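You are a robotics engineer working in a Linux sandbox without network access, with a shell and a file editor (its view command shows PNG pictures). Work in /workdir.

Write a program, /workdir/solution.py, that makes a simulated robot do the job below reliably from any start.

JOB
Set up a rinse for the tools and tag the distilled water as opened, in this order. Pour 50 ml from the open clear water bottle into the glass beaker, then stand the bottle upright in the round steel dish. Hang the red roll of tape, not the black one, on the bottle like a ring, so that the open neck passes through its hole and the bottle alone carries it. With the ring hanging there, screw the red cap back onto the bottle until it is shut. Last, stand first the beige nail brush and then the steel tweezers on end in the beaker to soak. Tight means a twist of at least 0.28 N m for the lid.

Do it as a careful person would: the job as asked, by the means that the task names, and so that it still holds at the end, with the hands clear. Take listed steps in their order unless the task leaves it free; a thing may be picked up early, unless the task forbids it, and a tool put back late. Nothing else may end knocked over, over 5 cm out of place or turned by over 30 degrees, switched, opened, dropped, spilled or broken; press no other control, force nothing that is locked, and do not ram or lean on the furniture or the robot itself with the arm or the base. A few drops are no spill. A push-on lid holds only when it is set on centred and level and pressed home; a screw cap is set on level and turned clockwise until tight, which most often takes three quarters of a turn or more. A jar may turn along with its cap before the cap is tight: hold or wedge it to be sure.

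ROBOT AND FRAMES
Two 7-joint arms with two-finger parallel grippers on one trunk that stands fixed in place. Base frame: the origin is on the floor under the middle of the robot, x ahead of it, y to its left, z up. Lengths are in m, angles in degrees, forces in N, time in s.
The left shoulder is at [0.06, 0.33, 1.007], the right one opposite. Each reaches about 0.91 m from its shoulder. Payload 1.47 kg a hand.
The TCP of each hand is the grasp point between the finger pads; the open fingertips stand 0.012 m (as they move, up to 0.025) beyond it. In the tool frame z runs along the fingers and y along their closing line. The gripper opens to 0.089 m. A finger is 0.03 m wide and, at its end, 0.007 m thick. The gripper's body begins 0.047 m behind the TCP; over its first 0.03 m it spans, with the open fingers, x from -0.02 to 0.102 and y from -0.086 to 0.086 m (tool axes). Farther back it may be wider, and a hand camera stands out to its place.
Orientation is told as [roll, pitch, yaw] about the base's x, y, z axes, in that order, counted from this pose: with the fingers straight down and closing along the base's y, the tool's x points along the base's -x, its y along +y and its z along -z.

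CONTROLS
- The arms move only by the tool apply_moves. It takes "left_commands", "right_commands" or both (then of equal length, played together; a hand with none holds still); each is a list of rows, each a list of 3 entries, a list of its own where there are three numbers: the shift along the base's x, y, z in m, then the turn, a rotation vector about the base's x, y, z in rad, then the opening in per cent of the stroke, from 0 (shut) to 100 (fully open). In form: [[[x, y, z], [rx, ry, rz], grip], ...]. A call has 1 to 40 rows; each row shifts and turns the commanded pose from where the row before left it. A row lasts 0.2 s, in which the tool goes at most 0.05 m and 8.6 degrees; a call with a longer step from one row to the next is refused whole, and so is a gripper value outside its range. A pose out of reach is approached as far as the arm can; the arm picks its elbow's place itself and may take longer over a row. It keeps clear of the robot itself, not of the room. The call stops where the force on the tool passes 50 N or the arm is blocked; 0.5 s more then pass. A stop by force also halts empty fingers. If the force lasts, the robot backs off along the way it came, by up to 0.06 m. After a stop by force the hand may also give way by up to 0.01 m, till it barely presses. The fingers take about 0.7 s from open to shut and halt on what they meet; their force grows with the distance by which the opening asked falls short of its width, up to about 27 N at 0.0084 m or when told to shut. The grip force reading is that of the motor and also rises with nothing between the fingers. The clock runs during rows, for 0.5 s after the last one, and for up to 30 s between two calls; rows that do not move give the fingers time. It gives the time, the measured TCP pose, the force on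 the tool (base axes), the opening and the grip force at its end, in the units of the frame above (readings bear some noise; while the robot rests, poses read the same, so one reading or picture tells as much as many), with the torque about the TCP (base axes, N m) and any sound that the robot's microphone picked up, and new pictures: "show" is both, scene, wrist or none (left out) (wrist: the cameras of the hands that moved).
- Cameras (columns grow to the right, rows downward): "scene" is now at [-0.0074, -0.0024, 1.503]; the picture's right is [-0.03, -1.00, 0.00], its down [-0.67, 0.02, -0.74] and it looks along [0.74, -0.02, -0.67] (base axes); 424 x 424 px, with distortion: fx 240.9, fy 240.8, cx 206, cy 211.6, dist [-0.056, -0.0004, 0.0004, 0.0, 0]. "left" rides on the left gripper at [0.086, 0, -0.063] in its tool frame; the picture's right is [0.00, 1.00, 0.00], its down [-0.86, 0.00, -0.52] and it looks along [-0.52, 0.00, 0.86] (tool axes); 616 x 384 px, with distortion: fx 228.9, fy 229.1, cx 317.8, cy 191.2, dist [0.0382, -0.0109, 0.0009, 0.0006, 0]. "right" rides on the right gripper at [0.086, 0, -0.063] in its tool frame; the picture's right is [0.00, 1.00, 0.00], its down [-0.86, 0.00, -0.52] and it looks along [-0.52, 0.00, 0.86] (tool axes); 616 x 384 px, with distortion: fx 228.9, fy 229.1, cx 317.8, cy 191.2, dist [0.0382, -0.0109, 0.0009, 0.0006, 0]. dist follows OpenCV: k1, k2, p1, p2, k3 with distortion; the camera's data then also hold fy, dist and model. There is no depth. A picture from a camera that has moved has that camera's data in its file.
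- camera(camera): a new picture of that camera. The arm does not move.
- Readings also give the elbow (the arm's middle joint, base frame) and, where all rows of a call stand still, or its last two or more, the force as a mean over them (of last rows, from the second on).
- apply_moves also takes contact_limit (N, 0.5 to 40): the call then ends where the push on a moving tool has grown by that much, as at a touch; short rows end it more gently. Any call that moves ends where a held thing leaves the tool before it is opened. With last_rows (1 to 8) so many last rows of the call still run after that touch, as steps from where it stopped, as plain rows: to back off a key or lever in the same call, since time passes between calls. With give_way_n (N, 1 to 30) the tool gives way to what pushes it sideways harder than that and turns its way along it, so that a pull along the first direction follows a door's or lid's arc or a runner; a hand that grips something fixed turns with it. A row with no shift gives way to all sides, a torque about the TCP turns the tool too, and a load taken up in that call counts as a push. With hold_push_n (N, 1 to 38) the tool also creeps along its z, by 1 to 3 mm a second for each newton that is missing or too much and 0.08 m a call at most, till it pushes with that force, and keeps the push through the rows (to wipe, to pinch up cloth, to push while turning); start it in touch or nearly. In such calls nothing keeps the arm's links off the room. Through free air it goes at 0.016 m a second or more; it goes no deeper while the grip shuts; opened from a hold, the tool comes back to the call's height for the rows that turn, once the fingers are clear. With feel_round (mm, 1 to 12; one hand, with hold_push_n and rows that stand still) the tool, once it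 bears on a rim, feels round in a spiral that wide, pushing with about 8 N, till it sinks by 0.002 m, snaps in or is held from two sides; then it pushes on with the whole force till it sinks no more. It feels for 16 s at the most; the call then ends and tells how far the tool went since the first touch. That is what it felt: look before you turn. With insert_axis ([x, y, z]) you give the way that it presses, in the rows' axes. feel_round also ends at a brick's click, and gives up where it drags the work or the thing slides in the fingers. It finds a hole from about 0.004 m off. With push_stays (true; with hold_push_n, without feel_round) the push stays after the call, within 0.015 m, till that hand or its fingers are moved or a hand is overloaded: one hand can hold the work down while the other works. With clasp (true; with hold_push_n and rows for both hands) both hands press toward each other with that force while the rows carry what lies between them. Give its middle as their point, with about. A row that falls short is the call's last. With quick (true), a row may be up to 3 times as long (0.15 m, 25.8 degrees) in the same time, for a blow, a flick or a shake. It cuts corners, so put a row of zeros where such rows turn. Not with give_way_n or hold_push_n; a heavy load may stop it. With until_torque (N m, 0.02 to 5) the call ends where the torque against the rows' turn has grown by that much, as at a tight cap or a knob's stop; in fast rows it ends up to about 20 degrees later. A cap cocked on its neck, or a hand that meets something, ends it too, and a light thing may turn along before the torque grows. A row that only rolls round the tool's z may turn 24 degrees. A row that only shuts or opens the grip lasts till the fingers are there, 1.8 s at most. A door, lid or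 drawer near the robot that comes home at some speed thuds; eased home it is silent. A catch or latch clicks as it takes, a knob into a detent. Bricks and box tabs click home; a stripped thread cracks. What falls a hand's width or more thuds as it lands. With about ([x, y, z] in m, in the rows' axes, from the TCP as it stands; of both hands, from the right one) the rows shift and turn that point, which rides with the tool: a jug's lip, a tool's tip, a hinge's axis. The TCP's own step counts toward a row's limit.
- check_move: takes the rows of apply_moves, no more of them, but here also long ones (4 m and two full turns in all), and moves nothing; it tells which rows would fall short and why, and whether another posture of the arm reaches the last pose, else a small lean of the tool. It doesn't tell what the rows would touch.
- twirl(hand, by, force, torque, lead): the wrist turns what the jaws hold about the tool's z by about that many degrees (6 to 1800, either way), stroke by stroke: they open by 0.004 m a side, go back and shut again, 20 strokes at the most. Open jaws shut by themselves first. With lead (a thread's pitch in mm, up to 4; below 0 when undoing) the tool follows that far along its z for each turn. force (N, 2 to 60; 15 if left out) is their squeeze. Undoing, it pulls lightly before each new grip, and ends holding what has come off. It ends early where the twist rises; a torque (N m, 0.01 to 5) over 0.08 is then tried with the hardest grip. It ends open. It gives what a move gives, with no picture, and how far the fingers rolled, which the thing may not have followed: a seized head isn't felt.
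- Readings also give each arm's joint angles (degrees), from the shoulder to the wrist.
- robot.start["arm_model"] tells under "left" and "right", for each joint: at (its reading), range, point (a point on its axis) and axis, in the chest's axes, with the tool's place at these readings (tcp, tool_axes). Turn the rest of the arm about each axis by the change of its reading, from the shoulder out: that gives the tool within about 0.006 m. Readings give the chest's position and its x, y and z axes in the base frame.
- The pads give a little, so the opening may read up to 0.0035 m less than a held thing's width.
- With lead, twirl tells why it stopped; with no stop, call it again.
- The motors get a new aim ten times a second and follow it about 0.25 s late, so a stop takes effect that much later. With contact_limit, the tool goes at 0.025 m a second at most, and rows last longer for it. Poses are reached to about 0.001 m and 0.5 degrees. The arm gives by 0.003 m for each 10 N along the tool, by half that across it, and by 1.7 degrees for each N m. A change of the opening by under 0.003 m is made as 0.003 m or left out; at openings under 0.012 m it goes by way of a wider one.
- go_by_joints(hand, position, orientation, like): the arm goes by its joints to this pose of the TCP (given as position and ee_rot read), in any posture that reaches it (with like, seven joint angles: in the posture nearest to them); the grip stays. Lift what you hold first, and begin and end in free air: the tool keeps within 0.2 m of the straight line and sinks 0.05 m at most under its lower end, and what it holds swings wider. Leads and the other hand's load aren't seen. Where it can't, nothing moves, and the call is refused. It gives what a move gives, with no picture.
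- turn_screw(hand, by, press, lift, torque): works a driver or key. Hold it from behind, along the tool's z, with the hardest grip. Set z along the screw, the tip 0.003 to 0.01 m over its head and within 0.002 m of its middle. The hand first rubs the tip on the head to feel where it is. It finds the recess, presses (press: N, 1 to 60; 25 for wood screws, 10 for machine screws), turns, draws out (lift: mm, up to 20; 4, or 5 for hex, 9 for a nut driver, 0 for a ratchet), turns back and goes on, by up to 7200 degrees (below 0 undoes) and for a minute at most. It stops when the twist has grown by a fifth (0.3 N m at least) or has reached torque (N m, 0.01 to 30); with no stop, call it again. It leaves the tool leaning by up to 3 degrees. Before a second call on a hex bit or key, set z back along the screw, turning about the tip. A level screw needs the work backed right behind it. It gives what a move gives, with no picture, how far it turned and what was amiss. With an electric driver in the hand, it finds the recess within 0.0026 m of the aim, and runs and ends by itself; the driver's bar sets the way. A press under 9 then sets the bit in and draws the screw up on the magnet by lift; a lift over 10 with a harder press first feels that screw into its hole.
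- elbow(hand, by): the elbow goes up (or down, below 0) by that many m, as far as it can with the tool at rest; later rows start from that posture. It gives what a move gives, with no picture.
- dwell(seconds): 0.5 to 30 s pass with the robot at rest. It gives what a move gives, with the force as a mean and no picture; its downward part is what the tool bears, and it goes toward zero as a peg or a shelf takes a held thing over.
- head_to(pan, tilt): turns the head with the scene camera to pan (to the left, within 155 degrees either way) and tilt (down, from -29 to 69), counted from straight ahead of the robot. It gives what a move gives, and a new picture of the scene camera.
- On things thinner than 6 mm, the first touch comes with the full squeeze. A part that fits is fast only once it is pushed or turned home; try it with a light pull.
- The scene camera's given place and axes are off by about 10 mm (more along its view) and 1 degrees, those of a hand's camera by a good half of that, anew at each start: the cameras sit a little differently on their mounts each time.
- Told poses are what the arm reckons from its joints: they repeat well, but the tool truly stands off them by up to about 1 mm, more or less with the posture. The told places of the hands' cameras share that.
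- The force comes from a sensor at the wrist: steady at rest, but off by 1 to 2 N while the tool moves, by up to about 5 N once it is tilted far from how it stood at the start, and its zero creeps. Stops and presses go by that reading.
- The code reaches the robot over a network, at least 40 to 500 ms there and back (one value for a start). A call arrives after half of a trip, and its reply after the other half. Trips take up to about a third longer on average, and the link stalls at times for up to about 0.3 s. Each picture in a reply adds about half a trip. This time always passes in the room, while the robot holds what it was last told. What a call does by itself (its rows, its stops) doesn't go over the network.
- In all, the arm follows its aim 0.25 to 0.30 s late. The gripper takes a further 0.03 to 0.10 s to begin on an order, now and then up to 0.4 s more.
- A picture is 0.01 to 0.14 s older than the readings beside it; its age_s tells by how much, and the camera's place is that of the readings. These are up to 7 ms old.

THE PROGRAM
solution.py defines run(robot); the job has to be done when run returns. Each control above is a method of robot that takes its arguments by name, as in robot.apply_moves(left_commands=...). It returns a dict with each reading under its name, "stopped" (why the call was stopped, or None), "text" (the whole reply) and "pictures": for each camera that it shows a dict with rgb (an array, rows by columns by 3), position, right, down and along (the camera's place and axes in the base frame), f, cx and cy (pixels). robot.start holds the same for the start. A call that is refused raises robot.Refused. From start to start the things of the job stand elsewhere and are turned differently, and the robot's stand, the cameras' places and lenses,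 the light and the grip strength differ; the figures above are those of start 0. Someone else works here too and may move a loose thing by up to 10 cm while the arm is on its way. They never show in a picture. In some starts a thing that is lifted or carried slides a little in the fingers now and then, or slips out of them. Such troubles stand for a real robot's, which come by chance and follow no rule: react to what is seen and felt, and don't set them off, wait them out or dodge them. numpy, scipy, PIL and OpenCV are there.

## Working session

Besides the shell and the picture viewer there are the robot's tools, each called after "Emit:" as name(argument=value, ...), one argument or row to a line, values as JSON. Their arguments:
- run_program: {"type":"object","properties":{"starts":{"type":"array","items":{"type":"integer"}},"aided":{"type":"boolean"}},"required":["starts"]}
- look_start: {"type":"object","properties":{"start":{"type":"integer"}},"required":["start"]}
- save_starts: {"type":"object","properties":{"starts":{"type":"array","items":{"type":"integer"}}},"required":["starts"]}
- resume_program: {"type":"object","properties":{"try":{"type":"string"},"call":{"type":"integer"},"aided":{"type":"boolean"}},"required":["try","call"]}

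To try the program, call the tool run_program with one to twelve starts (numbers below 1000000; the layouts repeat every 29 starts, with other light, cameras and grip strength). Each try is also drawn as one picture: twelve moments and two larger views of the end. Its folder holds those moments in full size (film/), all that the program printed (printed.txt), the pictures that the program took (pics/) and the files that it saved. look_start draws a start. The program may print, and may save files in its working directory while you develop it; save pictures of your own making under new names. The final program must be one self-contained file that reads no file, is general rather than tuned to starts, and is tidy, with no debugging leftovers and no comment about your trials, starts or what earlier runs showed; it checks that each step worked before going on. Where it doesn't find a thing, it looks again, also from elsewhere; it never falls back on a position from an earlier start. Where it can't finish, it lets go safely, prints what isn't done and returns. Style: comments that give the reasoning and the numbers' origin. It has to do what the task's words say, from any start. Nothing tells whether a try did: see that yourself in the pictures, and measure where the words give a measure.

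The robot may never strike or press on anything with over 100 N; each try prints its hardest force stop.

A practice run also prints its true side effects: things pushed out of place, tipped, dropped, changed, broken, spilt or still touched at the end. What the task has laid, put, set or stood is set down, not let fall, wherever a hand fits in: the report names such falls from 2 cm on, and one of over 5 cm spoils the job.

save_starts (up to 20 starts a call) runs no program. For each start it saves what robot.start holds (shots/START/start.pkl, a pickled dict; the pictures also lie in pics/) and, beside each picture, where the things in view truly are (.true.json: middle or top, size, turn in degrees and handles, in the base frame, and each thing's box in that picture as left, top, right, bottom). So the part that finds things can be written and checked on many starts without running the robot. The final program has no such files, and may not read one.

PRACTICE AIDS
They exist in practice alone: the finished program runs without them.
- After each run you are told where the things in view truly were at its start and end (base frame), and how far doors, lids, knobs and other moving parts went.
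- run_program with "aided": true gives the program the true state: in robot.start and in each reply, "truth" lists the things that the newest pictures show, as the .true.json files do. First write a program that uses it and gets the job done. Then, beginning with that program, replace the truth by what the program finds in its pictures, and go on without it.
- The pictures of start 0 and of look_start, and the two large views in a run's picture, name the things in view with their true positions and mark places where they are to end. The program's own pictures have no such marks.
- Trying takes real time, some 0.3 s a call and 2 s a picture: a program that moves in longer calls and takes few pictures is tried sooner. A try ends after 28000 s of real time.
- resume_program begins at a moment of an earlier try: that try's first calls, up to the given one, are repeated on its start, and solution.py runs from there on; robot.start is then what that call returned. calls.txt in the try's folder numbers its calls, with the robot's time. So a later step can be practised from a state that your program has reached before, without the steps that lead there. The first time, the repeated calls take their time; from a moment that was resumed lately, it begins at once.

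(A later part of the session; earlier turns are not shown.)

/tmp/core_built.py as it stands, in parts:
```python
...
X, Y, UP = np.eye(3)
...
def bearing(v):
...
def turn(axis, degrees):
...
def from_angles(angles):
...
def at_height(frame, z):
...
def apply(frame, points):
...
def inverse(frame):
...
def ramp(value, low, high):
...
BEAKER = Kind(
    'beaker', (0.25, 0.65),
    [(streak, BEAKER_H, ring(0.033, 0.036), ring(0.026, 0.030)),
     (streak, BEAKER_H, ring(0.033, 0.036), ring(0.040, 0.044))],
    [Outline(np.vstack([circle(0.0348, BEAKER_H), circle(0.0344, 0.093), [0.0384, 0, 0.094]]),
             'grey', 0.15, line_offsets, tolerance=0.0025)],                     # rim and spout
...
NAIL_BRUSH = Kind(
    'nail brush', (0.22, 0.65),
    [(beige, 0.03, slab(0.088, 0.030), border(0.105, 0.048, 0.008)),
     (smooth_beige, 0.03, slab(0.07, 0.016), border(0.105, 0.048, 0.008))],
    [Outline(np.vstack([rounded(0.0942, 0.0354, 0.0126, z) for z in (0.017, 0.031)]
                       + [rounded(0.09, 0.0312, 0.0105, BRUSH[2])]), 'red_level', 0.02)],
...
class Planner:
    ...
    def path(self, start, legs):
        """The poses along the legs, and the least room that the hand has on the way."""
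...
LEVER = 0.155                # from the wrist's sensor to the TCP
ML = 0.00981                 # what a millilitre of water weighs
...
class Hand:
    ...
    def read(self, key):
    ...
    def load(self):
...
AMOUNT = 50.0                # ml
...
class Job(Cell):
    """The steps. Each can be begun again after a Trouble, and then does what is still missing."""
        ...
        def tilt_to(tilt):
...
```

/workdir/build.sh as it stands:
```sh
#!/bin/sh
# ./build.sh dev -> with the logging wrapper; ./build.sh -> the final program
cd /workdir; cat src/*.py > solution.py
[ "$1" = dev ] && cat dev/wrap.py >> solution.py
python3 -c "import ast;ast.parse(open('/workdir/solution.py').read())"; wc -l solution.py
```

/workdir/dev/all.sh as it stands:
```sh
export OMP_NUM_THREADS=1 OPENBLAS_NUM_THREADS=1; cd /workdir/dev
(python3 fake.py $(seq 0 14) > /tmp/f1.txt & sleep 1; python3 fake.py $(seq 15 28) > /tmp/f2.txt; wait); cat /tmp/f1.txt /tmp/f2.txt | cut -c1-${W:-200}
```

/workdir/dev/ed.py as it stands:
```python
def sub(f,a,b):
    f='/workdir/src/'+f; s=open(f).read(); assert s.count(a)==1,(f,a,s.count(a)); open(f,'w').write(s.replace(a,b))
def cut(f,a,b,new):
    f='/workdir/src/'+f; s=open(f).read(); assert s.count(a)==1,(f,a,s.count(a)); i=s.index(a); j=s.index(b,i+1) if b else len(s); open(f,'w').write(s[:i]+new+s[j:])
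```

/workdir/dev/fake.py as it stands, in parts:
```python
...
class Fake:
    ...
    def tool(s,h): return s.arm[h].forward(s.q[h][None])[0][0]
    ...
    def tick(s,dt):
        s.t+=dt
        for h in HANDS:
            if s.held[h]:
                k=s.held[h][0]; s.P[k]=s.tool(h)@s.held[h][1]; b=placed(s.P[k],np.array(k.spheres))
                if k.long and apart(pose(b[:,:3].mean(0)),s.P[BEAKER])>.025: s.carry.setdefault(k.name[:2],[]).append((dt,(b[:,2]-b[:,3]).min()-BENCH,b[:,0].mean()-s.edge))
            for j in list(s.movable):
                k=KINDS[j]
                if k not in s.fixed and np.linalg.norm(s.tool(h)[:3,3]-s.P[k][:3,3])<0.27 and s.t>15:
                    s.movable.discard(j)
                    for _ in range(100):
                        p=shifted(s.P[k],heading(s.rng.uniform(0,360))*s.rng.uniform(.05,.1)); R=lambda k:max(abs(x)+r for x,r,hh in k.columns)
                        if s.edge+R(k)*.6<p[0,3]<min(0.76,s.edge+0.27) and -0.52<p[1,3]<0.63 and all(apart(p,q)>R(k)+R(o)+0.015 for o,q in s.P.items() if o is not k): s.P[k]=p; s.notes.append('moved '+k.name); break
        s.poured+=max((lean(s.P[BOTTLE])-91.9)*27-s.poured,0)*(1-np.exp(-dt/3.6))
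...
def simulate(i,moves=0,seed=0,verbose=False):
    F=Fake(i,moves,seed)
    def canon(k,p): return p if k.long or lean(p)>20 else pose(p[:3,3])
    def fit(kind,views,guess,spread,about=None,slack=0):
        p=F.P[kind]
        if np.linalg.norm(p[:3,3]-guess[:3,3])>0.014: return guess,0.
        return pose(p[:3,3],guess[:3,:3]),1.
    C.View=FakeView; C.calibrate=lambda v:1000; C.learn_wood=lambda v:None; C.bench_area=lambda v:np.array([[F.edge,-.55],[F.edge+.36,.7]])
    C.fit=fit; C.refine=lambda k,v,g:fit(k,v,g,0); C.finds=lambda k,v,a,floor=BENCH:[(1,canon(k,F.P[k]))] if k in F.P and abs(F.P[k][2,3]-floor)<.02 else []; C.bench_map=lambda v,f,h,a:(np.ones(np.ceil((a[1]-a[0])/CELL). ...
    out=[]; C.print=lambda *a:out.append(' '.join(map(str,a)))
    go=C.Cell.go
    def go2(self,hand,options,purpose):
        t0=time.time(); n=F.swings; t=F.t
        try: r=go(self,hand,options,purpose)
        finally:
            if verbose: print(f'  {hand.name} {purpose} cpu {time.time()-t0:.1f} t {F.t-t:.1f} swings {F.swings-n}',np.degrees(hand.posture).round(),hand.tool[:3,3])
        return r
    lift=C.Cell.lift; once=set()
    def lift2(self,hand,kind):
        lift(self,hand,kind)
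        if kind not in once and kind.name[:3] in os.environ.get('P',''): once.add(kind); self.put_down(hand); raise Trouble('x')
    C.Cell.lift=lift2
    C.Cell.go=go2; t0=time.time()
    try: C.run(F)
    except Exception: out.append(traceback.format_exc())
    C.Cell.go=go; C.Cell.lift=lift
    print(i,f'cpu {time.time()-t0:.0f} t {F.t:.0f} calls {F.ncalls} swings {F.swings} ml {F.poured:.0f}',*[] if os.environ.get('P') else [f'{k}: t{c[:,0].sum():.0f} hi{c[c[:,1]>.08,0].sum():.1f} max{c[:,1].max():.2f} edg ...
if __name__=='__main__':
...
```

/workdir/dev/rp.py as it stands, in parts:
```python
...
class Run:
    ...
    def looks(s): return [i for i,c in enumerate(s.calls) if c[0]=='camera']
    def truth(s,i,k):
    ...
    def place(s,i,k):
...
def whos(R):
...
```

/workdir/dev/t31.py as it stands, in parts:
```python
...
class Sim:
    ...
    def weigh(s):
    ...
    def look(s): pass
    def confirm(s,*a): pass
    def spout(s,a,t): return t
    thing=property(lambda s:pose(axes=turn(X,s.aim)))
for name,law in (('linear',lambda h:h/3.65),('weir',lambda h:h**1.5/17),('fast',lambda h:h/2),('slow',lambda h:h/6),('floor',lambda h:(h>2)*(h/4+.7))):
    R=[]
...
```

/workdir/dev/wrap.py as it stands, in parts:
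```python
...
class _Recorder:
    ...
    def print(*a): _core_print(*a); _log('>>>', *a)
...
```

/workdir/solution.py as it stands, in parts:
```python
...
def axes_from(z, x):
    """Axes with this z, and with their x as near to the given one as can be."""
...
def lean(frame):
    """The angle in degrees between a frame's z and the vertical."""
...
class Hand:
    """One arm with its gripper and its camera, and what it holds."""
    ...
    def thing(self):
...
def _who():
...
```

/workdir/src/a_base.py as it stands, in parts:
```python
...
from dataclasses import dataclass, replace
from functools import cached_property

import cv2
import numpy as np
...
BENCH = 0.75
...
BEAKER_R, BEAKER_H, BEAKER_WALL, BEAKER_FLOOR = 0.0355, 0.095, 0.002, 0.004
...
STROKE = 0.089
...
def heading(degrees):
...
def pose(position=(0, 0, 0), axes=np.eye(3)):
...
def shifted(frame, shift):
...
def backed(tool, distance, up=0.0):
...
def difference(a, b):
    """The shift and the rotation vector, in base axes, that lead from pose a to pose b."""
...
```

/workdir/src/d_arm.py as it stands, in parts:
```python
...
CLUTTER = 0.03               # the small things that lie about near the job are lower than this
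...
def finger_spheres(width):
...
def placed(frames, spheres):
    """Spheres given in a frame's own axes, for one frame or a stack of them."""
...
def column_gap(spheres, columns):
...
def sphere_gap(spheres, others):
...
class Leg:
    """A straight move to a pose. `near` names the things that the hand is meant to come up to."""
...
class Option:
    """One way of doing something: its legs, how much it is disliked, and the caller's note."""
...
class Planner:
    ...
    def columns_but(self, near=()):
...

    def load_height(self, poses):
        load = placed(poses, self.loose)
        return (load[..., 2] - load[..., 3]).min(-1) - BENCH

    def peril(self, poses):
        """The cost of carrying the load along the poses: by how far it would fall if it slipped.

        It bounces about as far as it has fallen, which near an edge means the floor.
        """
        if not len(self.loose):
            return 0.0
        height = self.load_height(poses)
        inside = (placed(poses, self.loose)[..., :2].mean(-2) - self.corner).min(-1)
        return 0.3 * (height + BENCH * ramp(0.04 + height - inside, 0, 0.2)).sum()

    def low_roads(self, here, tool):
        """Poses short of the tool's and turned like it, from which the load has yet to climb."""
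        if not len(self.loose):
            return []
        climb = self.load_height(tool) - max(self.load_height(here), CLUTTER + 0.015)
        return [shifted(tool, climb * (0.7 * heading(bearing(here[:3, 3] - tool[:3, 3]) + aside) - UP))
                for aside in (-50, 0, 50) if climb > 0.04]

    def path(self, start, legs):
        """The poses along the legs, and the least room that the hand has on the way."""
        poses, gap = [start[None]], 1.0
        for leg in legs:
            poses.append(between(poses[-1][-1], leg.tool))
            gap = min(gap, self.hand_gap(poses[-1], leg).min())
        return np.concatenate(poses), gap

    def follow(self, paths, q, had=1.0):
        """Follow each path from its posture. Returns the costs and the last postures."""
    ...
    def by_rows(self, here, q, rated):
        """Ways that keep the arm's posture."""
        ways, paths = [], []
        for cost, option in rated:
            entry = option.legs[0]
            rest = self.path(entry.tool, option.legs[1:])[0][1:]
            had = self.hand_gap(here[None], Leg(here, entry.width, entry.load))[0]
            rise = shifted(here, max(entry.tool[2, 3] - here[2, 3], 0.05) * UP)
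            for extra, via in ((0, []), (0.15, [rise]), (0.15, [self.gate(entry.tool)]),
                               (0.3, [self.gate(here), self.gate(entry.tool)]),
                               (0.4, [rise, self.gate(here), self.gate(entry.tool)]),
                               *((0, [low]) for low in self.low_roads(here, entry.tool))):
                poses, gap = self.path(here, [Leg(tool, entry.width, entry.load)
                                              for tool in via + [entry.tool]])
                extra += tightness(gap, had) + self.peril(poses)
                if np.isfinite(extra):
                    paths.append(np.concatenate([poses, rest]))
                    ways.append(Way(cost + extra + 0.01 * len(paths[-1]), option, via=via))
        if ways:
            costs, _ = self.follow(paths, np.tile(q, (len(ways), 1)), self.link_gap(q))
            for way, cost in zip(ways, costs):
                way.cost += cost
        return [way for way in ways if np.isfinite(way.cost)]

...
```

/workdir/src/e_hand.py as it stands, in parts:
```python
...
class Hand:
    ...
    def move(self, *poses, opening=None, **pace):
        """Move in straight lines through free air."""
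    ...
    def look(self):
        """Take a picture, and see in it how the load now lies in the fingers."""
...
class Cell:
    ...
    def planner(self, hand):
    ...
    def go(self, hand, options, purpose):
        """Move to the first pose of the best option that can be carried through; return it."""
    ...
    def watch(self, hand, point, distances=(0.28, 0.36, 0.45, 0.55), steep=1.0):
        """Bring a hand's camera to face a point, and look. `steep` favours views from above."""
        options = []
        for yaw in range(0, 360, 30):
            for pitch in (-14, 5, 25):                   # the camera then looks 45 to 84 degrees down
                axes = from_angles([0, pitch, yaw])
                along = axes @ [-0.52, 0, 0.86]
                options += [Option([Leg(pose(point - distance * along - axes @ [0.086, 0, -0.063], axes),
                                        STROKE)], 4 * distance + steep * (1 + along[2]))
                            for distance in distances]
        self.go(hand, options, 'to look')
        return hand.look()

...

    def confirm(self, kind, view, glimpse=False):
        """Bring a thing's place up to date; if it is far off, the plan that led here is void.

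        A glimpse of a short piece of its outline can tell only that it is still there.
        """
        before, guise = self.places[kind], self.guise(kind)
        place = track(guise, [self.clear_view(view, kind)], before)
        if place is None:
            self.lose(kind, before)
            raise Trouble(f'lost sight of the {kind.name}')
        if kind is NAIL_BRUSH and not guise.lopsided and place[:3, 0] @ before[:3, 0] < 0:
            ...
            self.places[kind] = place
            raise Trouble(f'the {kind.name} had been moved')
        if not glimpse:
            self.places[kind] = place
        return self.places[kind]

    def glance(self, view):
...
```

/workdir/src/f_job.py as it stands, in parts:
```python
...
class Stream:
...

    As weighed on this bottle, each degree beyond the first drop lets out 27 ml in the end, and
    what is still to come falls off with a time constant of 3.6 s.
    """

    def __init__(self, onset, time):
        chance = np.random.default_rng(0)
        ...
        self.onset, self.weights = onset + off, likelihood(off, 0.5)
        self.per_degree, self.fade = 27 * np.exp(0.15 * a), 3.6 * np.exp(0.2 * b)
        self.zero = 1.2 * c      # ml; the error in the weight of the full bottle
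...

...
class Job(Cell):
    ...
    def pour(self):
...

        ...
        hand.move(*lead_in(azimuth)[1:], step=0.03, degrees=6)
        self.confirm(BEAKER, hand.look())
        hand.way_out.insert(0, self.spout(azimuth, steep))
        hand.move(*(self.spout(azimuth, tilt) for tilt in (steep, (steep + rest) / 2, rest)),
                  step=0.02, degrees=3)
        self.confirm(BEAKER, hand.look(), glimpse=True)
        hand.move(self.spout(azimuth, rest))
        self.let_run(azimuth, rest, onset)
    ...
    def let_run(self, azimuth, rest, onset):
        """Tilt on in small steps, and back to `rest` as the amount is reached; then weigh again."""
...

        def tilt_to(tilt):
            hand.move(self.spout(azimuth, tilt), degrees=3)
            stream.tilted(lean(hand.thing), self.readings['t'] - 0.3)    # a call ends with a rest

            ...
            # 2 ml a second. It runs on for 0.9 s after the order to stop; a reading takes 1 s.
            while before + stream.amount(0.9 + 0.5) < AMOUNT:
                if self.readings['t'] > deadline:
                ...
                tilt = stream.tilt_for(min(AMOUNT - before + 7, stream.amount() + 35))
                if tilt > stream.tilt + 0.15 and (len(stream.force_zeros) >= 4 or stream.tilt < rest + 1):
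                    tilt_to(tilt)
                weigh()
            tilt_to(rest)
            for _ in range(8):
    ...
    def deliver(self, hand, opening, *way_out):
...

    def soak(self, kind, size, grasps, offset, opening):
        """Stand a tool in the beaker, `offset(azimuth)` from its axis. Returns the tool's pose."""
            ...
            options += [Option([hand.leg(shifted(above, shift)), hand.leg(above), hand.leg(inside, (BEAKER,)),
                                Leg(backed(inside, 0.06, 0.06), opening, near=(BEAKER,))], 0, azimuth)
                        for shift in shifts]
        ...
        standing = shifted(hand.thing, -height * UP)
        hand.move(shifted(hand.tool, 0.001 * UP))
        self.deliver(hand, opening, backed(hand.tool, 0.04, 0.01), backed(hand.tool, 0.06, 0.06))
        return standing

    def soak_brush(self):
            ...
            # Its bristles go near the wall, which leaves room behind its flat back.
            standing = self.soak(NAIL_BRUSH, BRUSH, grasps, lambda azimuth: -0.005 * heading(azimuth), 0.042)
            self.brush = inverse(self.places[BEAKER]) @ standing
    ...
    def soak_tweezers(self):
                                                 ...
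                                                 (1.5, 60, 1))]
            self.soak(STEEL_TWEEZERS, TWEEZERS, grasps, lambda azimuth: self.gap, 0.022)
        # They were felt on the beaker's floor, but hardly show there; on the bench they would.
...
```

```bash
cd /workdir/dev; export OMP_NUM_THREADS=1 OPENBLAS_NUM_THREADS=1; cat > t61.py <<'E'
# fit the flow law to all recorded pours
from rp import *
from scipy.optimize import least_squares
P=[]
for f in sorted(glob.glob('/workdir/runs/01[1-9]_*/calls.pkl')+glob.glob('/workdir/runs/0[2-9]*/calls.pkl')):
    d=os.path.dirname(f); calls=pickle.load(open(f,'rb')); log=open(d+'/log.txt').read().split('\n'); W={int(l.split()[0]):l.split()[2] for l in log if l[:1].isdigit() and len(l.split())>2}
    rows=[]; mv=[]
    for i,w in W.items():
        if 'let_run' not in w or calls[i][0]=='camera': continue
        r=calls[i][2]; R=from_angles(r['right_ee_rot']); z=R[:,2]; ti=np.degrees(np.arccos(R[2,0]))
        if calls[i][0]=='apply_moves': mv.append((r['t'],len(calls[i][1]['right_commands'])))
        else: rows.append((len(mv),r['t'],ti,(np.array(r['right_torque'])+np.cross(LEVER*z,r['right_ft_force']))@np.cross(UP,z)/LEVER,-r['right_mean force'][2]))
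    if len(mv)<2 or (np.array(rows)[:,0]==0).sum()!=12: continue
    s,t,ti,q,f=np.array(rows).T; T=np.arange(t[11],t[-1]+.1,.05); kt=[T[0]]; kv=[ti[0]]
    if len(np.unique(s))!=len(mv)+1: continue
    for k,(tm,n) in enumerate(mv): kt+=[tm-.5-.2*n+.27,tm-.5+.27]; kv+=[kv[-1],ti[s==k+1].mean()]
    P.append(dict(d=d[-3:],s=s,t=t,q=(q[:12].mean()-q)/ML,f=-f/ML,T=T,tilt=np.interp(T,kt,kv)))
n=len(P); L=max(len(p['T']) for p in P); TI=np.array([np.pad(p['tilt'],(0,L-len(p['T'])),'edge') for p in P]).T
def res(g,on,law):
    V=np.zeros(n); out=[]
    for ti in TI: h=np.maximum(g[0]*(ti-on)-V,0); V=V+.05*law(h,g); out.append(V)
    out=np.array(out).T; R=[]
    for p,v in zip(P,out):
        v=v[:len(p['T'])]; e=p['q']-np.interp(p['t'],p['T'],v); e-=e.mean(); ef=p['f']-np.interp(p['t']-.25,p['T'],v)
        for k in np.unique(p['s']): ef[p['s']==k]-=ef[p['s']==k].mean()
        R.append(np.r_[e/4,ef/1.3])
    return R,out[:,-1]
for name,g0,law in (('lin',[27,3.6],lambda h,g:h/g[1]),('pow',[27,3.6,1],lambda h,g:(h/15)**g[2]*15/g[1]),('floor',[27,5,1],lambda h,g:h/g[1]+g[2]*np.tanh(h))):
    m=len(g0); N=[len(r) for r in res(g0,np.full(n,92),law)[0]]; S=np.zeros((sum(N),m+n),int); S[:,:m]=1
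    for j in range(n): S[sum(N[:j]):sum(N[:j+1]),m+j]=1
    r=least_squares(lambda x:np.concatenate(res(x[:m],x[m:],law)[0]),np.r_[g0,np.full(n,91.9)],jac_sparsity=S,diff_step=1e-4,loss='soft_l1',f_scale=2,x_scale=np.r_[np.array(g0)*.1,np.full(n,.1)])
    print(name,r.x[:m],'chi2',round(2*r.cost),len(r.fun),'onset',r.x[m:].mean().round(2),r.x[m:].std().round(2)); print(res(r.x[:m],r.x[m:],law)[1].round().astype(int))
print([p['d'] for p in P])
E
time python3 t61.py
```

```text
lin [27.92  4.84] chi2 1666 1362 onset 91.83 0.36
[49 50 54 49 49 54 50 51 49 52 51 52 53 54 53 51 58 49 53 47]
pow [27.66  4.08  0.72] chi2 1659 1362 onset 91.9 0.35
[48 50 54 49 49 54 50 50 49 52 51 52 53 54 52 51 58 49 53 47]
floor [27.48  5.47  1.1 ] chi2 1669 1362 onset 91.93 0.35
[48 50 53 49 50 54 50 50 49 52 51 52 53 54 52 51 58 50 53 47]
['203', '204', '205', '206', '207', '208', '209', '210', '211', '212', '213', '214', '220', '221', '222', '223', '224', '225', '226', '227']
real	0m2.835s
user	0m2.642s
sys	0m0.105s
```

```bash
cd /workdir/dev; export OMP_NUM_THREADS=1 OPENBLAS_NUM_THREADS=1; cat > t62.py <<'E'
exec(open('t31.py').read().split('for name,law')[0].replace("def confirm(s,*a)","def confirm(s,*a,**k)"))
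import inspect,textwrap
src=textwrap.dedent(inspect.getsource(Job.let_run)); ssrc=inspect.getsource(Stream).replace('40000','6000')
def variant(*subs):
    a,b=src,ssrc
    for x,y in subs: assert x in a+b,x; a=a.replace(x,y); b=b.replace(x,y)
    ns=dict(C.__dict__); exec(b,ns); exec(a,ns); return ns['let_run']
ELSE=("                tilt_to(tilt)\n            weigh()","                tilt_to(tilt)\n            else:\n                weigh()")
TAU=('3.6 * np','4.5 * np')
V={'now':variant(),'tau':variant(TAU),'else':variant(TAU,ELSE),'else5':variant(TAU,ELSE,('+ 7,','+ 4,')),
   'low':variant(TAU,ELSE,('0.9 + 0.5) < AMOUNT','0.9 + 0.5) < AMOUNT - 1')),
   'near':variant(TAU,ELSE,('                tilt_to(tilt)\n','                if self.poured > AMOUNT - 4:\n                    break\n                tilt_to(tilt)\n'))}
for vn in sys.argv[1:]:
  out=[]
  for name,law in (('lin',lambda h:h/4.8),('pow',lambda h:(h/15)**.72*15/4.08),('fast',lambda h:h/3),('floor',lambda h:(h>2)*(h/5.5+1.1))):
    R=[]
    for n in range(150):
        s=Sim(law); s.readings={'t':0}; s.right=s; s.poured=0
        V[vn](s,0,89,92); R.append((s.V,s.t))
    R=np.array(R); out.append(f'{name} {R[:,0].mean():.1f}±{R[:,0].std():.1f} [{R[:,0].min():.0f},{R[:,0].max():.0f}] t{R[:,1].mean():.0f}')
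  print(vn,*out,sep=' | ')
E
(python3 t62.py now tau else > /tmp/a.txt & sleep 1; python3 t62.py else5 low near; wait; cat /tmp/a.txt)
```

```text
now | lin 50.6±2.2 [46,60] t35 | pow 50.7±2.4 [45,59] t36 | fast 50.2±2.7 [44,61] t36 | floor 50.2±2.0 [46,56] t34
tau | lin 50.4±1.9 [47,57] t38 | pow 50.4±2.7 [45,69] t38 | fast 50.0±2.5 [45,59] t38 | floor 50.1±2.2 [46,57] t38
else | lin 49.7±1.8 [46,54] t38 | pow 49.9±2.0 [45,57] t37 | fast 49.4±2.1 [45,55] t38 | floor 49.8±2.3 [35,55] t38Traceback (most recent call last):
  File "/workdir/dev/t62.py", line 19, in <module>
    V[vn](s,0,89,92); R.append((s.V,s.t))
    ~~~~~^^^^^^^^^^^
  File "<string>", line 22, in let_run
core_built.Trouble: no more water comes out of the bottle
```

```bash
cd /workdir/dev; export OMP_NUM_THREADS=1 OPENBLAS_NUM_THREADS=1; python3 - <<'E'
from ed import *
sub('f_job.py','''    As weighed on this bottle, each degree beyond the first drop lets out 27 ml in the end, and
    what is still to come falls off with a time constant of 3.6 s.
''','''    As weighed on this bottle, each degree beyond the first drop lets out 27 ml in the end, and
    what is still to come falls off with a time constant of 4.5 s.
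''')
sub('f_job.py','3.6 * np.exp(0.2 * b)','4.5 * np.exp(0.2 * b)')
sub('f_job.py','''                if tilt > stream.tilt + 0.15 and (len(stream.force_zeros) >= 4 or stream.tilt < rest + 1):
                    tilt_to(tilt)
                weigh()
''','''                readings = len(stream.force_zeros)               # taken at this tilt
                if stream.tilt < rest + 1 or (readings >= 4 and tilt > stream.tilt + 0.15) or readings >= 12:
                    tilt_to(max(tilt, stream.tilt + 0.15))
                else:
                    weigh()
''')
E
cat > t62.py <<'E'
exec(open('t31.py').read().split('for name,law')[0].replace("def confirm(s,*a)","def confirm(s,*a,**k)"))
laws=dict(lin=lambda h:h/4.8,pow=lambda h:(h/15)**.72*15/4.08,fast=lambda h:h/3,floor=lambda h:(h>2)*(h/5.5+1.1),stall=lambda h:(h>8)*(h/5.5))
for name in sys.argv[1:]:
    R=[]
    for n in range(200):
        s=Sim(laws[name]); s.readings={'t':0}; s.right=s; s.poured=0
        try: Job.let_run(s,0,89,92)
        except Trouble: print('T',end='')
        R.append((s.V,s.t,s.poured,s.on,s.k))
    R=np.array(R); print(f'{name} {R[:,0].mean():.1f}±{R[:,0].std():.1f} [{R[:,0].min():.0f},{R[:,0].max():.0f}] t{R[:,1].mean():.0f}',R[abs(R[:,0]-50)>6.5].round(1).tolist())
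E
(python3 t62.py lin pow > /tmp/a.txt & sleep 1; python3 t62.py fast floor stall; wait; cat /tmp/a.txt)
```

```text
fast 50.1±2.3 [45,62] t39 [[57.1, 26.0, 60.1, 89.7, 26.0], [62.3, 28.4, 62.1, 90.0, 30.3]]
floor 49.6±1.9 [45,54] t37 []
stall 49.9±2.2 [44,57] t38 [[56.6, 31.9, 56.6, 90.0, 25.0]]
lin 50.3±2.0 [45,57] t38 [[56.5, 34.9, 54.9, 91.9, 30.9]]
pow 49.9±2.0 [45,56] t37 []
```

```bash
cd /workdir/dev; export OMP_NUM_THREADS=1 OPENBLAS_NUM_THREADS=1; python3 - <<'E'
from ed import *
# blending
sub('e_hand.py','''    def confirm(self, kind, view, glimpse=False):
        """Bring a thing's place up to date; if it is far off, the plan that led here is void.

        A glimpse of a short piece of its outline can tell only that it is still there.
        """
''','''    def confirm(self, kind, view, trust=1.0):
        """Bring a thing's place up to date; if it is far off, the plan that led here is void.

        `trust` is the view's share in the new place. A slanting view may be 5 mm off, and a glimpse
        of a short piece of the outline can tell only that the thing is still there.
        """
''')
sub('e_hand.py','''        if not glimpse:
            self.places[kind] = place
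        return self.places[kind]
''','''        self.places[kind] = shifted(place, (1 - trust) * difference(place, before)[0])
        return self.places[kind]
''')
sub('f_job.py','''        self.confirm(BEAKER, hand.look())
        hand.way_out.insert''','''        self.confirm(BEAKER, hand.look(), trust=0.4)
        hand.way_out.insert''')
sub('f_job.py','''        self.confirm(BEAKER, hand.look(), glimpse=True)
        hand.move''','''        self.confirm(BEAKER, hand.look(), trust=0)
        hand.move''')
sub('f_job.py','''        self.confirm(BEAKER, hand.look(), glimpse=True)
        stream''','''        self.confirm(BEAKER, hand.look(), trust=0)
        stream''')
sub('f_job.py','''        self.confirm(BEAKER, hand.look())
        hand.move(self.on_end''','''        self.confirm(BEAKER, hand.look(), trust=0.5)
        hand.move(self.on_end''')
# line of sight
sub('d_arm.py','''    def load_height(self, poses):
''','''    def blindness(self, eye, point):
        """The cost of looking past the other arm, or past a thing that is not the one looked at."""
        line = np.c_[eye + np.linspace(0, 1, 15)[:, None] * (point - eye), np.zeros(15)]
        columns = self.columns_but()
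        columns = columns[np.linalg.norm(columns[:, :2] - point[:2], axis=1) > 0.05]
        return 2 * ramp(-min(sphere_gap(line, self.other_arm), column_gap(line, columns)), -0.04, 0.02)

    def load_height(self, poses):
''')
cut('e_hand.py','''        options = []
        for yaw in range(0, 360, 30):
            for pitch in''','''        self.go(hand, options, 'to look')''','''        planner, options = self.planner(hand), []
        for yaw, pitch, distance in product(range(0, 360, 30), (-14, 5, 25), distances):
            axes = from_angles([0, pitch, yaw])          # the camera then looks 45 to 84 degrees down
            along = axes @ [-0.52, 0, 0.86]
            eye = point - distance * along
            options.append(Option([Leg(pose(eye - axes @ [0.086, 0, -0.063], axes), STROKE)],
                                  4 * distance + steep * (1 + along[2]) + planner.blindness(eye, point)))
''')
sub('a_base.py','from functools import cached_property\n','from functools import cached_property\nfrom itertools import product\n')
# letting go in the beaker
sub('f_job.py','''        hand.move(shifted(hand.tool, 0.001 * UP))
        self.deliver(hand, opening, backed(hand.tool, 0.04, 0.01), backed(hand.tool, 0.06, 0.06))
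        return standing
''','''        self.let_go_in_beaker(play)
        return standing

    def let_go_in_beaker(self, play):
        """Open the fingers by `play`. Where they reach into the beaker, they first rise for room."""
        hand, opening = self.right, self.right.width + play
        fingers = placed(hand.tool, finger_spheres(hand.width))
        inside = BENCH + BEAKER_H - (fingers[:, 2] - fingers[:, 3]).min()
        for rise in (0.001 + 0.3 * max(inside, 0), 0.008, 0.008):
            hand.move(shifted(hand.tool, rise * UP))
            hand.move(opening=opening)
            if hand.width > opening - 0.0015:
                break
            hand.move(opening=0)                  # wedged in the rim, they would lift the beaker
        self.deliver(hand, opening, backed(hand.tool, 0.04, 0.01), backed(hand.tool, 0.06, 0.06))
''')
sub('f_job.py','def soak(self, kind, size, grasps, offset, opening):','def soak(self, kind, size, grasps, offset, play):')
sub('f_job.py','Leg(backed(inside, 0.06, 0.06), opening, near=(BEAKER,))]','Leg(backed(inside, 0.06, 0.06), hand.width + play, near=(BEAKER,))]')
sub('f_job.py','lambda azimuth: -0.005 * heading(azimuth), 0.042)','lambda azimuth: -0.004 * heading(azimuth), 0.0055)')
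sub('f_job.py','lambda azimuth: self.gap, 0.022)','lambda azimuth: self.gap, 0.018)')
E
sed -i 's/hand.place @ x//' fake.py; sh all.sh | grep -v "\[\] \['done'\]" | cut -c1-200; cd ..; grep -n "STOP\|FORCED\|TRUE nail" runs/018_start224/log.txt | tail -8 | cut -c1-150; grep -B3 -A3 FORCED runs/018_start224/log.txt | cut -c1-200
```

```text
1 cpu 7 t 303 calls 141 swings 1 ml 47 na: t9 hi3.4 max0.11 edge0.06 tw: t20 hi8.7 max0.34 edge0.05 ['laid tweezers'] ['done']
223:82 129.2 persist/stand_bottle/set_in_dish/touch/_play2 r (583.6,285.7,905.0) x^0.2 w71.6 F[0.1,-0.3,0.1] q[59,54,-20,82,152,55,-145] STOP stopped 
270:104 164.1 persist/hang_tape/lower_on_neck/touch/_play2 l (582.3,284.6,992.1) x^89.8 w61.2 F[-0.2,0.1,0.2] q[52,15,-53,101,13,70,-109] STOP stopped
333:130 210.0 persist/screw_cap/lower_on_neck/touch/_play2 l (583.9,285.9,1024.2) x^90.2 w34.0 F[0.4,0.3,0.1] q[67,29,-79,94,28,81,30] STOP stopped in
334:131 237.0 persist/screw_cap/tighten l (583.9,286.0,1021.4) x^90.8 w51.2 F[0.1,0.5,-0.1] q[44,13,-44,96,10,76,14] rolled 252.0 strokes 4 STOP the t
370:      TRUE nail brush (486.0,-149.0,767.0) -> (486.0,-150.0,822.0) yaw 148.0 tilt 0
376:>>> FORCED DROP at [ 0.556 -0.246  0.846] lean 48
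383:      TRUE nail brush (486.0,-150.0,822.0) -> (7.0,-309.0,18.0) yaw -163.0 tilt 90
      fit nail brush 1.00 at (485.9,-149.9,821.8) lean 0.1 d(-0.7,0.7,0.2) err (-0.1,0.1,-0.2)
148 0.0 persist/soak_brush/soak/go/can_reach 
149 264.7 persist/soak_brush/soak/go/move/_play2 r (534.0,-235.3,891.8) x^58.7 w35.5 F[0.0,-0.4,-0.8] q[50,4,-51,134,65,46,-154]
>>> FORCED DROP at [ 0.556 -0.246  0.846] lean 48
150 267.9 persist/soak_brush/soak/go/move/_play2 r (534.0,-234.9,891.8) x^58.7 w0.0 F[0.3,-0.3,-0.4] q[50,4,-51,134,65,46,-154] heard: thud
>>> stand the nail brush in the beaker: the nail brush slipped out of the fingers
151 269.0 persist/recover/release/move/_play2 r (534.0,-234.9,891.8) x^58.7 w20.1 F[0.3,-0.3,-0.3] q[50,4,-51,134,65,46,-154]
```

```bash
cd /workdir/dev; export OMP_NUM_THREADS=1 OPENBLAS_NUM_THREADS=1; for r in 018_start220 018_start223 018_start224 018_start226 018_start227 013_start207 013_start210; do grep -B1 -A14 -m1 'FORCED\|left the tool' ../runs/$r/log.txt | grep -m1 'TRUE nail' | sed 's/.*->//' | tr '\n' ' '; python3 - <<E
from rp import *
import re
log=open('/workdir/runs/$r/log.txt').read().split('\n'); j=[i for i,l in enumerate(log) if 'slipped out' in l][0]; n=int(log[j-1].split()[0]); R=Run('$r'); W=whos(R)
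i=max(i for i in R.looks() if i<n and R.truth(i,NAIL_BRUSH) and 'lift' in W[i]); T=lambda i:pose(R.state[i]['right_position'],from_angles(R.state[i]['right_ee_rot']))
t=R.truth(i,NAIL_BRUSH); g=inverse(T(i))@pose(t['centre'],turn(UP,t['yaw'])); p=T(n)@g; ax=p[:3,0]*np.sign(p[2,0]); print('| from',(p[:3,3]*1000).round(),'up-axis',ax,'hand',-T(n)[:3,2])
E
done
```

```text
 (639.0,-322.0,767.0) yaw 16.0 tilt 77 | from [ 724. -266.  886.] up-axis [-0.49  0.51  0.71] hand [-0.2  -0.25  0.95]
 (661.0,-218.0,768.0) yaw 69.0 tilt 90 | from [ 641. -270.  930.] up-axis [-0.39 -0.04  0.92] hand [ 0.05 -0.6   0.8 ]
 (7.0,-309.0,18.0) yaw -163.0 tilt 90 | from [ 552. -258.  857.] up-axis [-0.37  0.7   0.61] hand [-0.26 -0.6   0.75]
 (606.0,-288.0,768.0) yaw 106.0 tilt 90 | from [ 651. -352.  891.] up-axis [0.05 0.23 0.97] hand [-0.2  -0.96  0.2 ]
 (566.0,-220.0,768.0) yaw 176.0 tilt 90 | from [ 648. -233.  907.] up-axis [0.02 0.01 1.  ] hand [-0.2  -0.98 -0.01]
 (315.0,25.0,17.0) yaw -135.0 tilt 77 | from [520. -55. 900.] up-axis [0.25 0.11 0.96] hand [-0.39 -0.9   0.17]
 (594.0,-117.0,767.0) yaw -92.0 tilt 180 | from [ 554. -125.  911.] up-axis [-0.2  -0.88  0.42] hand [-0.45 -0.21  0.87]
```

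```bash
cd /workdir/dev; export OMP_NUM_THREADS=1 OPENBLAS_NUM_THREADS=1; python3 - <<'E'
s=open('fake.py').read()
s=s.replace("append((dt,(b[:,2]-b[:,3]).min()-BENCH,b[:,0].mean()-s.edge))","append((dt,(b[:,2]+b[:,3]).max()-BENCH,b[:,0].mean()-s.edge))")
s=s.replace("hi{c[c[:,1]>.08,0].sum():.1f} max{c[:,1].max():.2f} edge{c[c[:,1]>.07,2].min():.2f}","risk {(c[:,0]*ramp(1.5*c[:,1]-.05-c[:,2],0,.2)).sum():.1f}")
open('fake.py','w').write(s)
E
cat > risk.sh <<'E'
sh all.sh > /tmp/all.txt; grep -o 'na: t[0-9]* risk [0-9.]*' /tmp/all.txt | awk '{printf "%s ",$4; s+=$4} END{print "| mean",s/NR}'; grep -o 'tw: t[0-9]* risk [0-9.]*' /tmp/all.txt | awk '{printf "%s ",$4; s+=$4} END{print "| mean",s/NR}'; awk '{c+=$3; t+=$5; w+=$9} END{print "cpu",c/NR,"t",t/NR,"swings",w}' /tmp/all.txt; grep -v "\[\] \['done'\]" /tmp/all.txt
E
sh risk.sh; python3 - <<'E'
from ed import *
cut('d_arm.py','    def load_height(self, poses):','    def path(self, start, legs):','''    def peril(self, poses):
        """The cost of carrying the load along the poses: by how far it would fall if it slipped.

        It bounces about as far as its top has fallen, which near an edge means the floor.
        """
        if not len(self.loose):
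            return 0.0
        load = placed(poses, self.loose)
        top = (load[..., 2] + load[..., 3]).max(-1) - BENCH
        inside = (load[..., :2].mean(-2) - self.corner).min(-1)
        return 0.3 * (top + BENCH * ramp(1.5 * top - inside, 0.05, 0.25)).sum()

    def low_roads(self, here, tool):
        """Ways toward a pose that keep the load low, and perhaps level, until it is nearly there."""
        if not len(self.loose):
            return []
        now, then = placed(here, self.loose), placed(tool, self.loose)
        low = max((now[:, 2] - now[:, 3]).min(), BENCH + CLUTTER + 0.015)
        climb, roads = (then[:, 2] - then[:, 3]).min() - low, []
        *_, z, w = Rotation.from_matrix(tool[:3, :3] @ here[:3, :3].T).as_quat()
        level = turn(UP, 2 * np.degrees(np.arctan2(z, w))) @ here[:3, :3]      # the turn's level part
        middle = self.loose[:, :3].mean(0)
        for aside in (-60, 0, 60) if climb > 0.04 else ():
            foot = shifted(tool, climb * (0.7 * heading(bearing(here[:3, 3] - tool[:3, 3]) + aside) - UP))
            roads += [[foot], [at_height(pose(apply(foot, middle) - level @ middle, level), here[2, 3]), foot]]
        return roads

''')
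sub('d_arm.py','*((0, [low]) for low in self.low_roads(here, entry.tool))','*((0, road) for road in self.low_roads(here, entry.tool))')
E
sh risk.sh
```

```text
3.4 3.1 3.9 2.9 0.9 2.8 2.3 3.0 3.2 3.2 0.5 2.3 3.8 0.9 4.0 3.2 3.2 2.7 0.1 2.5 3.4 2.9 2.3 2.0 1.5 2.3 3.3 3.9 3.7 | mean 2.66207
3.1 8.1 2.5 0.8 4.0 5.5 1.0 5.3 2.5 2.6 0.8 3.9 0.9 2.7 3.9 6.6 2.4 0.8 0.9 2.6 10.7 1.1 5.9 2.9 2.4 8.3 4.8 1.5 3.1 | mean 3.50345
cpu 6.93103 t 282.138 swings 25
1 cpu 6 t 303 calls 141 swings 1 ml 47 na: t9 risk 3.1 tw: t20 risk 8.1 ['laid tweezers'] ['done']
3.4 3.1 2.3 2.9 0.9 2.0 1.4 2.9 2.1 2.0 0.5 2.3 4.5 0.9 3.1 4.3 1.7 2.7 0.1 2.5 2.8 1.3 1.7 2.0 1.5 2.3 3.4 3.9 3.7 | mean 2.35172
2.6 7.5 2.5 0.8 3.6 5.6 1.0 7.3 1.6 2.6 0.8 3.9 0.4 1.7 3.9 11.7 2.4 0.8 0.9 1.8 3.2 1.4 5.9 2.9 2.4 11.7 2.3 1.5 3.1 | mean 3.37241
cpu 7.7931 t 282.483 swings 28
1 cpu 8 t 301 calls 138 swings 0 ml 47 na: t9 risk 3.1 tw: t19 risk 7.5 ['laid tweezers'] ['done']
```

```bash
cd /workdir; cat > dev/e_slip.py <<'E'

# ---- experiment: let a load go part-way through its carry, to practise the recovery
_SLIPS = {NAIL_BRUSH}
_play = Hand.play
def _play2(self, rows, **options):
    kind = self.holds
    if kind in _SLIPS and not options and 'let_go' not in _who():
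        if not hasattr(self, 'fuse'): self.fuse = np.random.default_rng(int(self.tool[0, 3] * 1e5)).integers(8, 34)
        if self.fuse < len(rows):
            _SLIPS.discard(kind); still = [0, 0, 0]; n = self.fuse; del self.fuse
            if n: _play(self, rows[:n])
            print('FORCED DROP at', self.thing[:3, 3].round(3), 'lean', round(lean(self.thing)))
            return _play(self, [[still, still, 70]] * 3 + [[still, still, 0]] * 5)
        self.fuse -= len(rows)
    return _play(self, rows, **options)
Hand.play = _play2
E
cat > dev/e_level.py <<'E'

# ---- experiment: picture the water's level from the side
_stand = Job.stand_bottle
def _stand2(self):
    _stand(self)
    try:
        b, options = self.places[BEAKER][:3, 3], []
        for az in range(-30, 91, 15):
            axes = axes_from(heading(az) * np.cos(0.75) - UP * np.sin(0.75), -UP)
            eye = b - 0.17 * heading(az) + 0.065 * UP
            tool = pose(eye - axes @ [0.086, 0, -0.063], axes)
            axes = axes_from(heading(az) * np.cos(0.15) - UP * np.sin(0.15), UP)
            tool = pose(b - 0.1 * heading(az) + 0.065 * UP, axes)
            options.append(Option([Leg(tool, STROKE)]))
        self.go(self.right, options, 'level'); self.right.look()
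    except Trouble as t: print('level', t)
Job.stand_bottle = _stand2
E
./build.sh dev; cat dev/e_slip.py dev/e_level.py >> solution.py
```

```text
2196 solution.py
```

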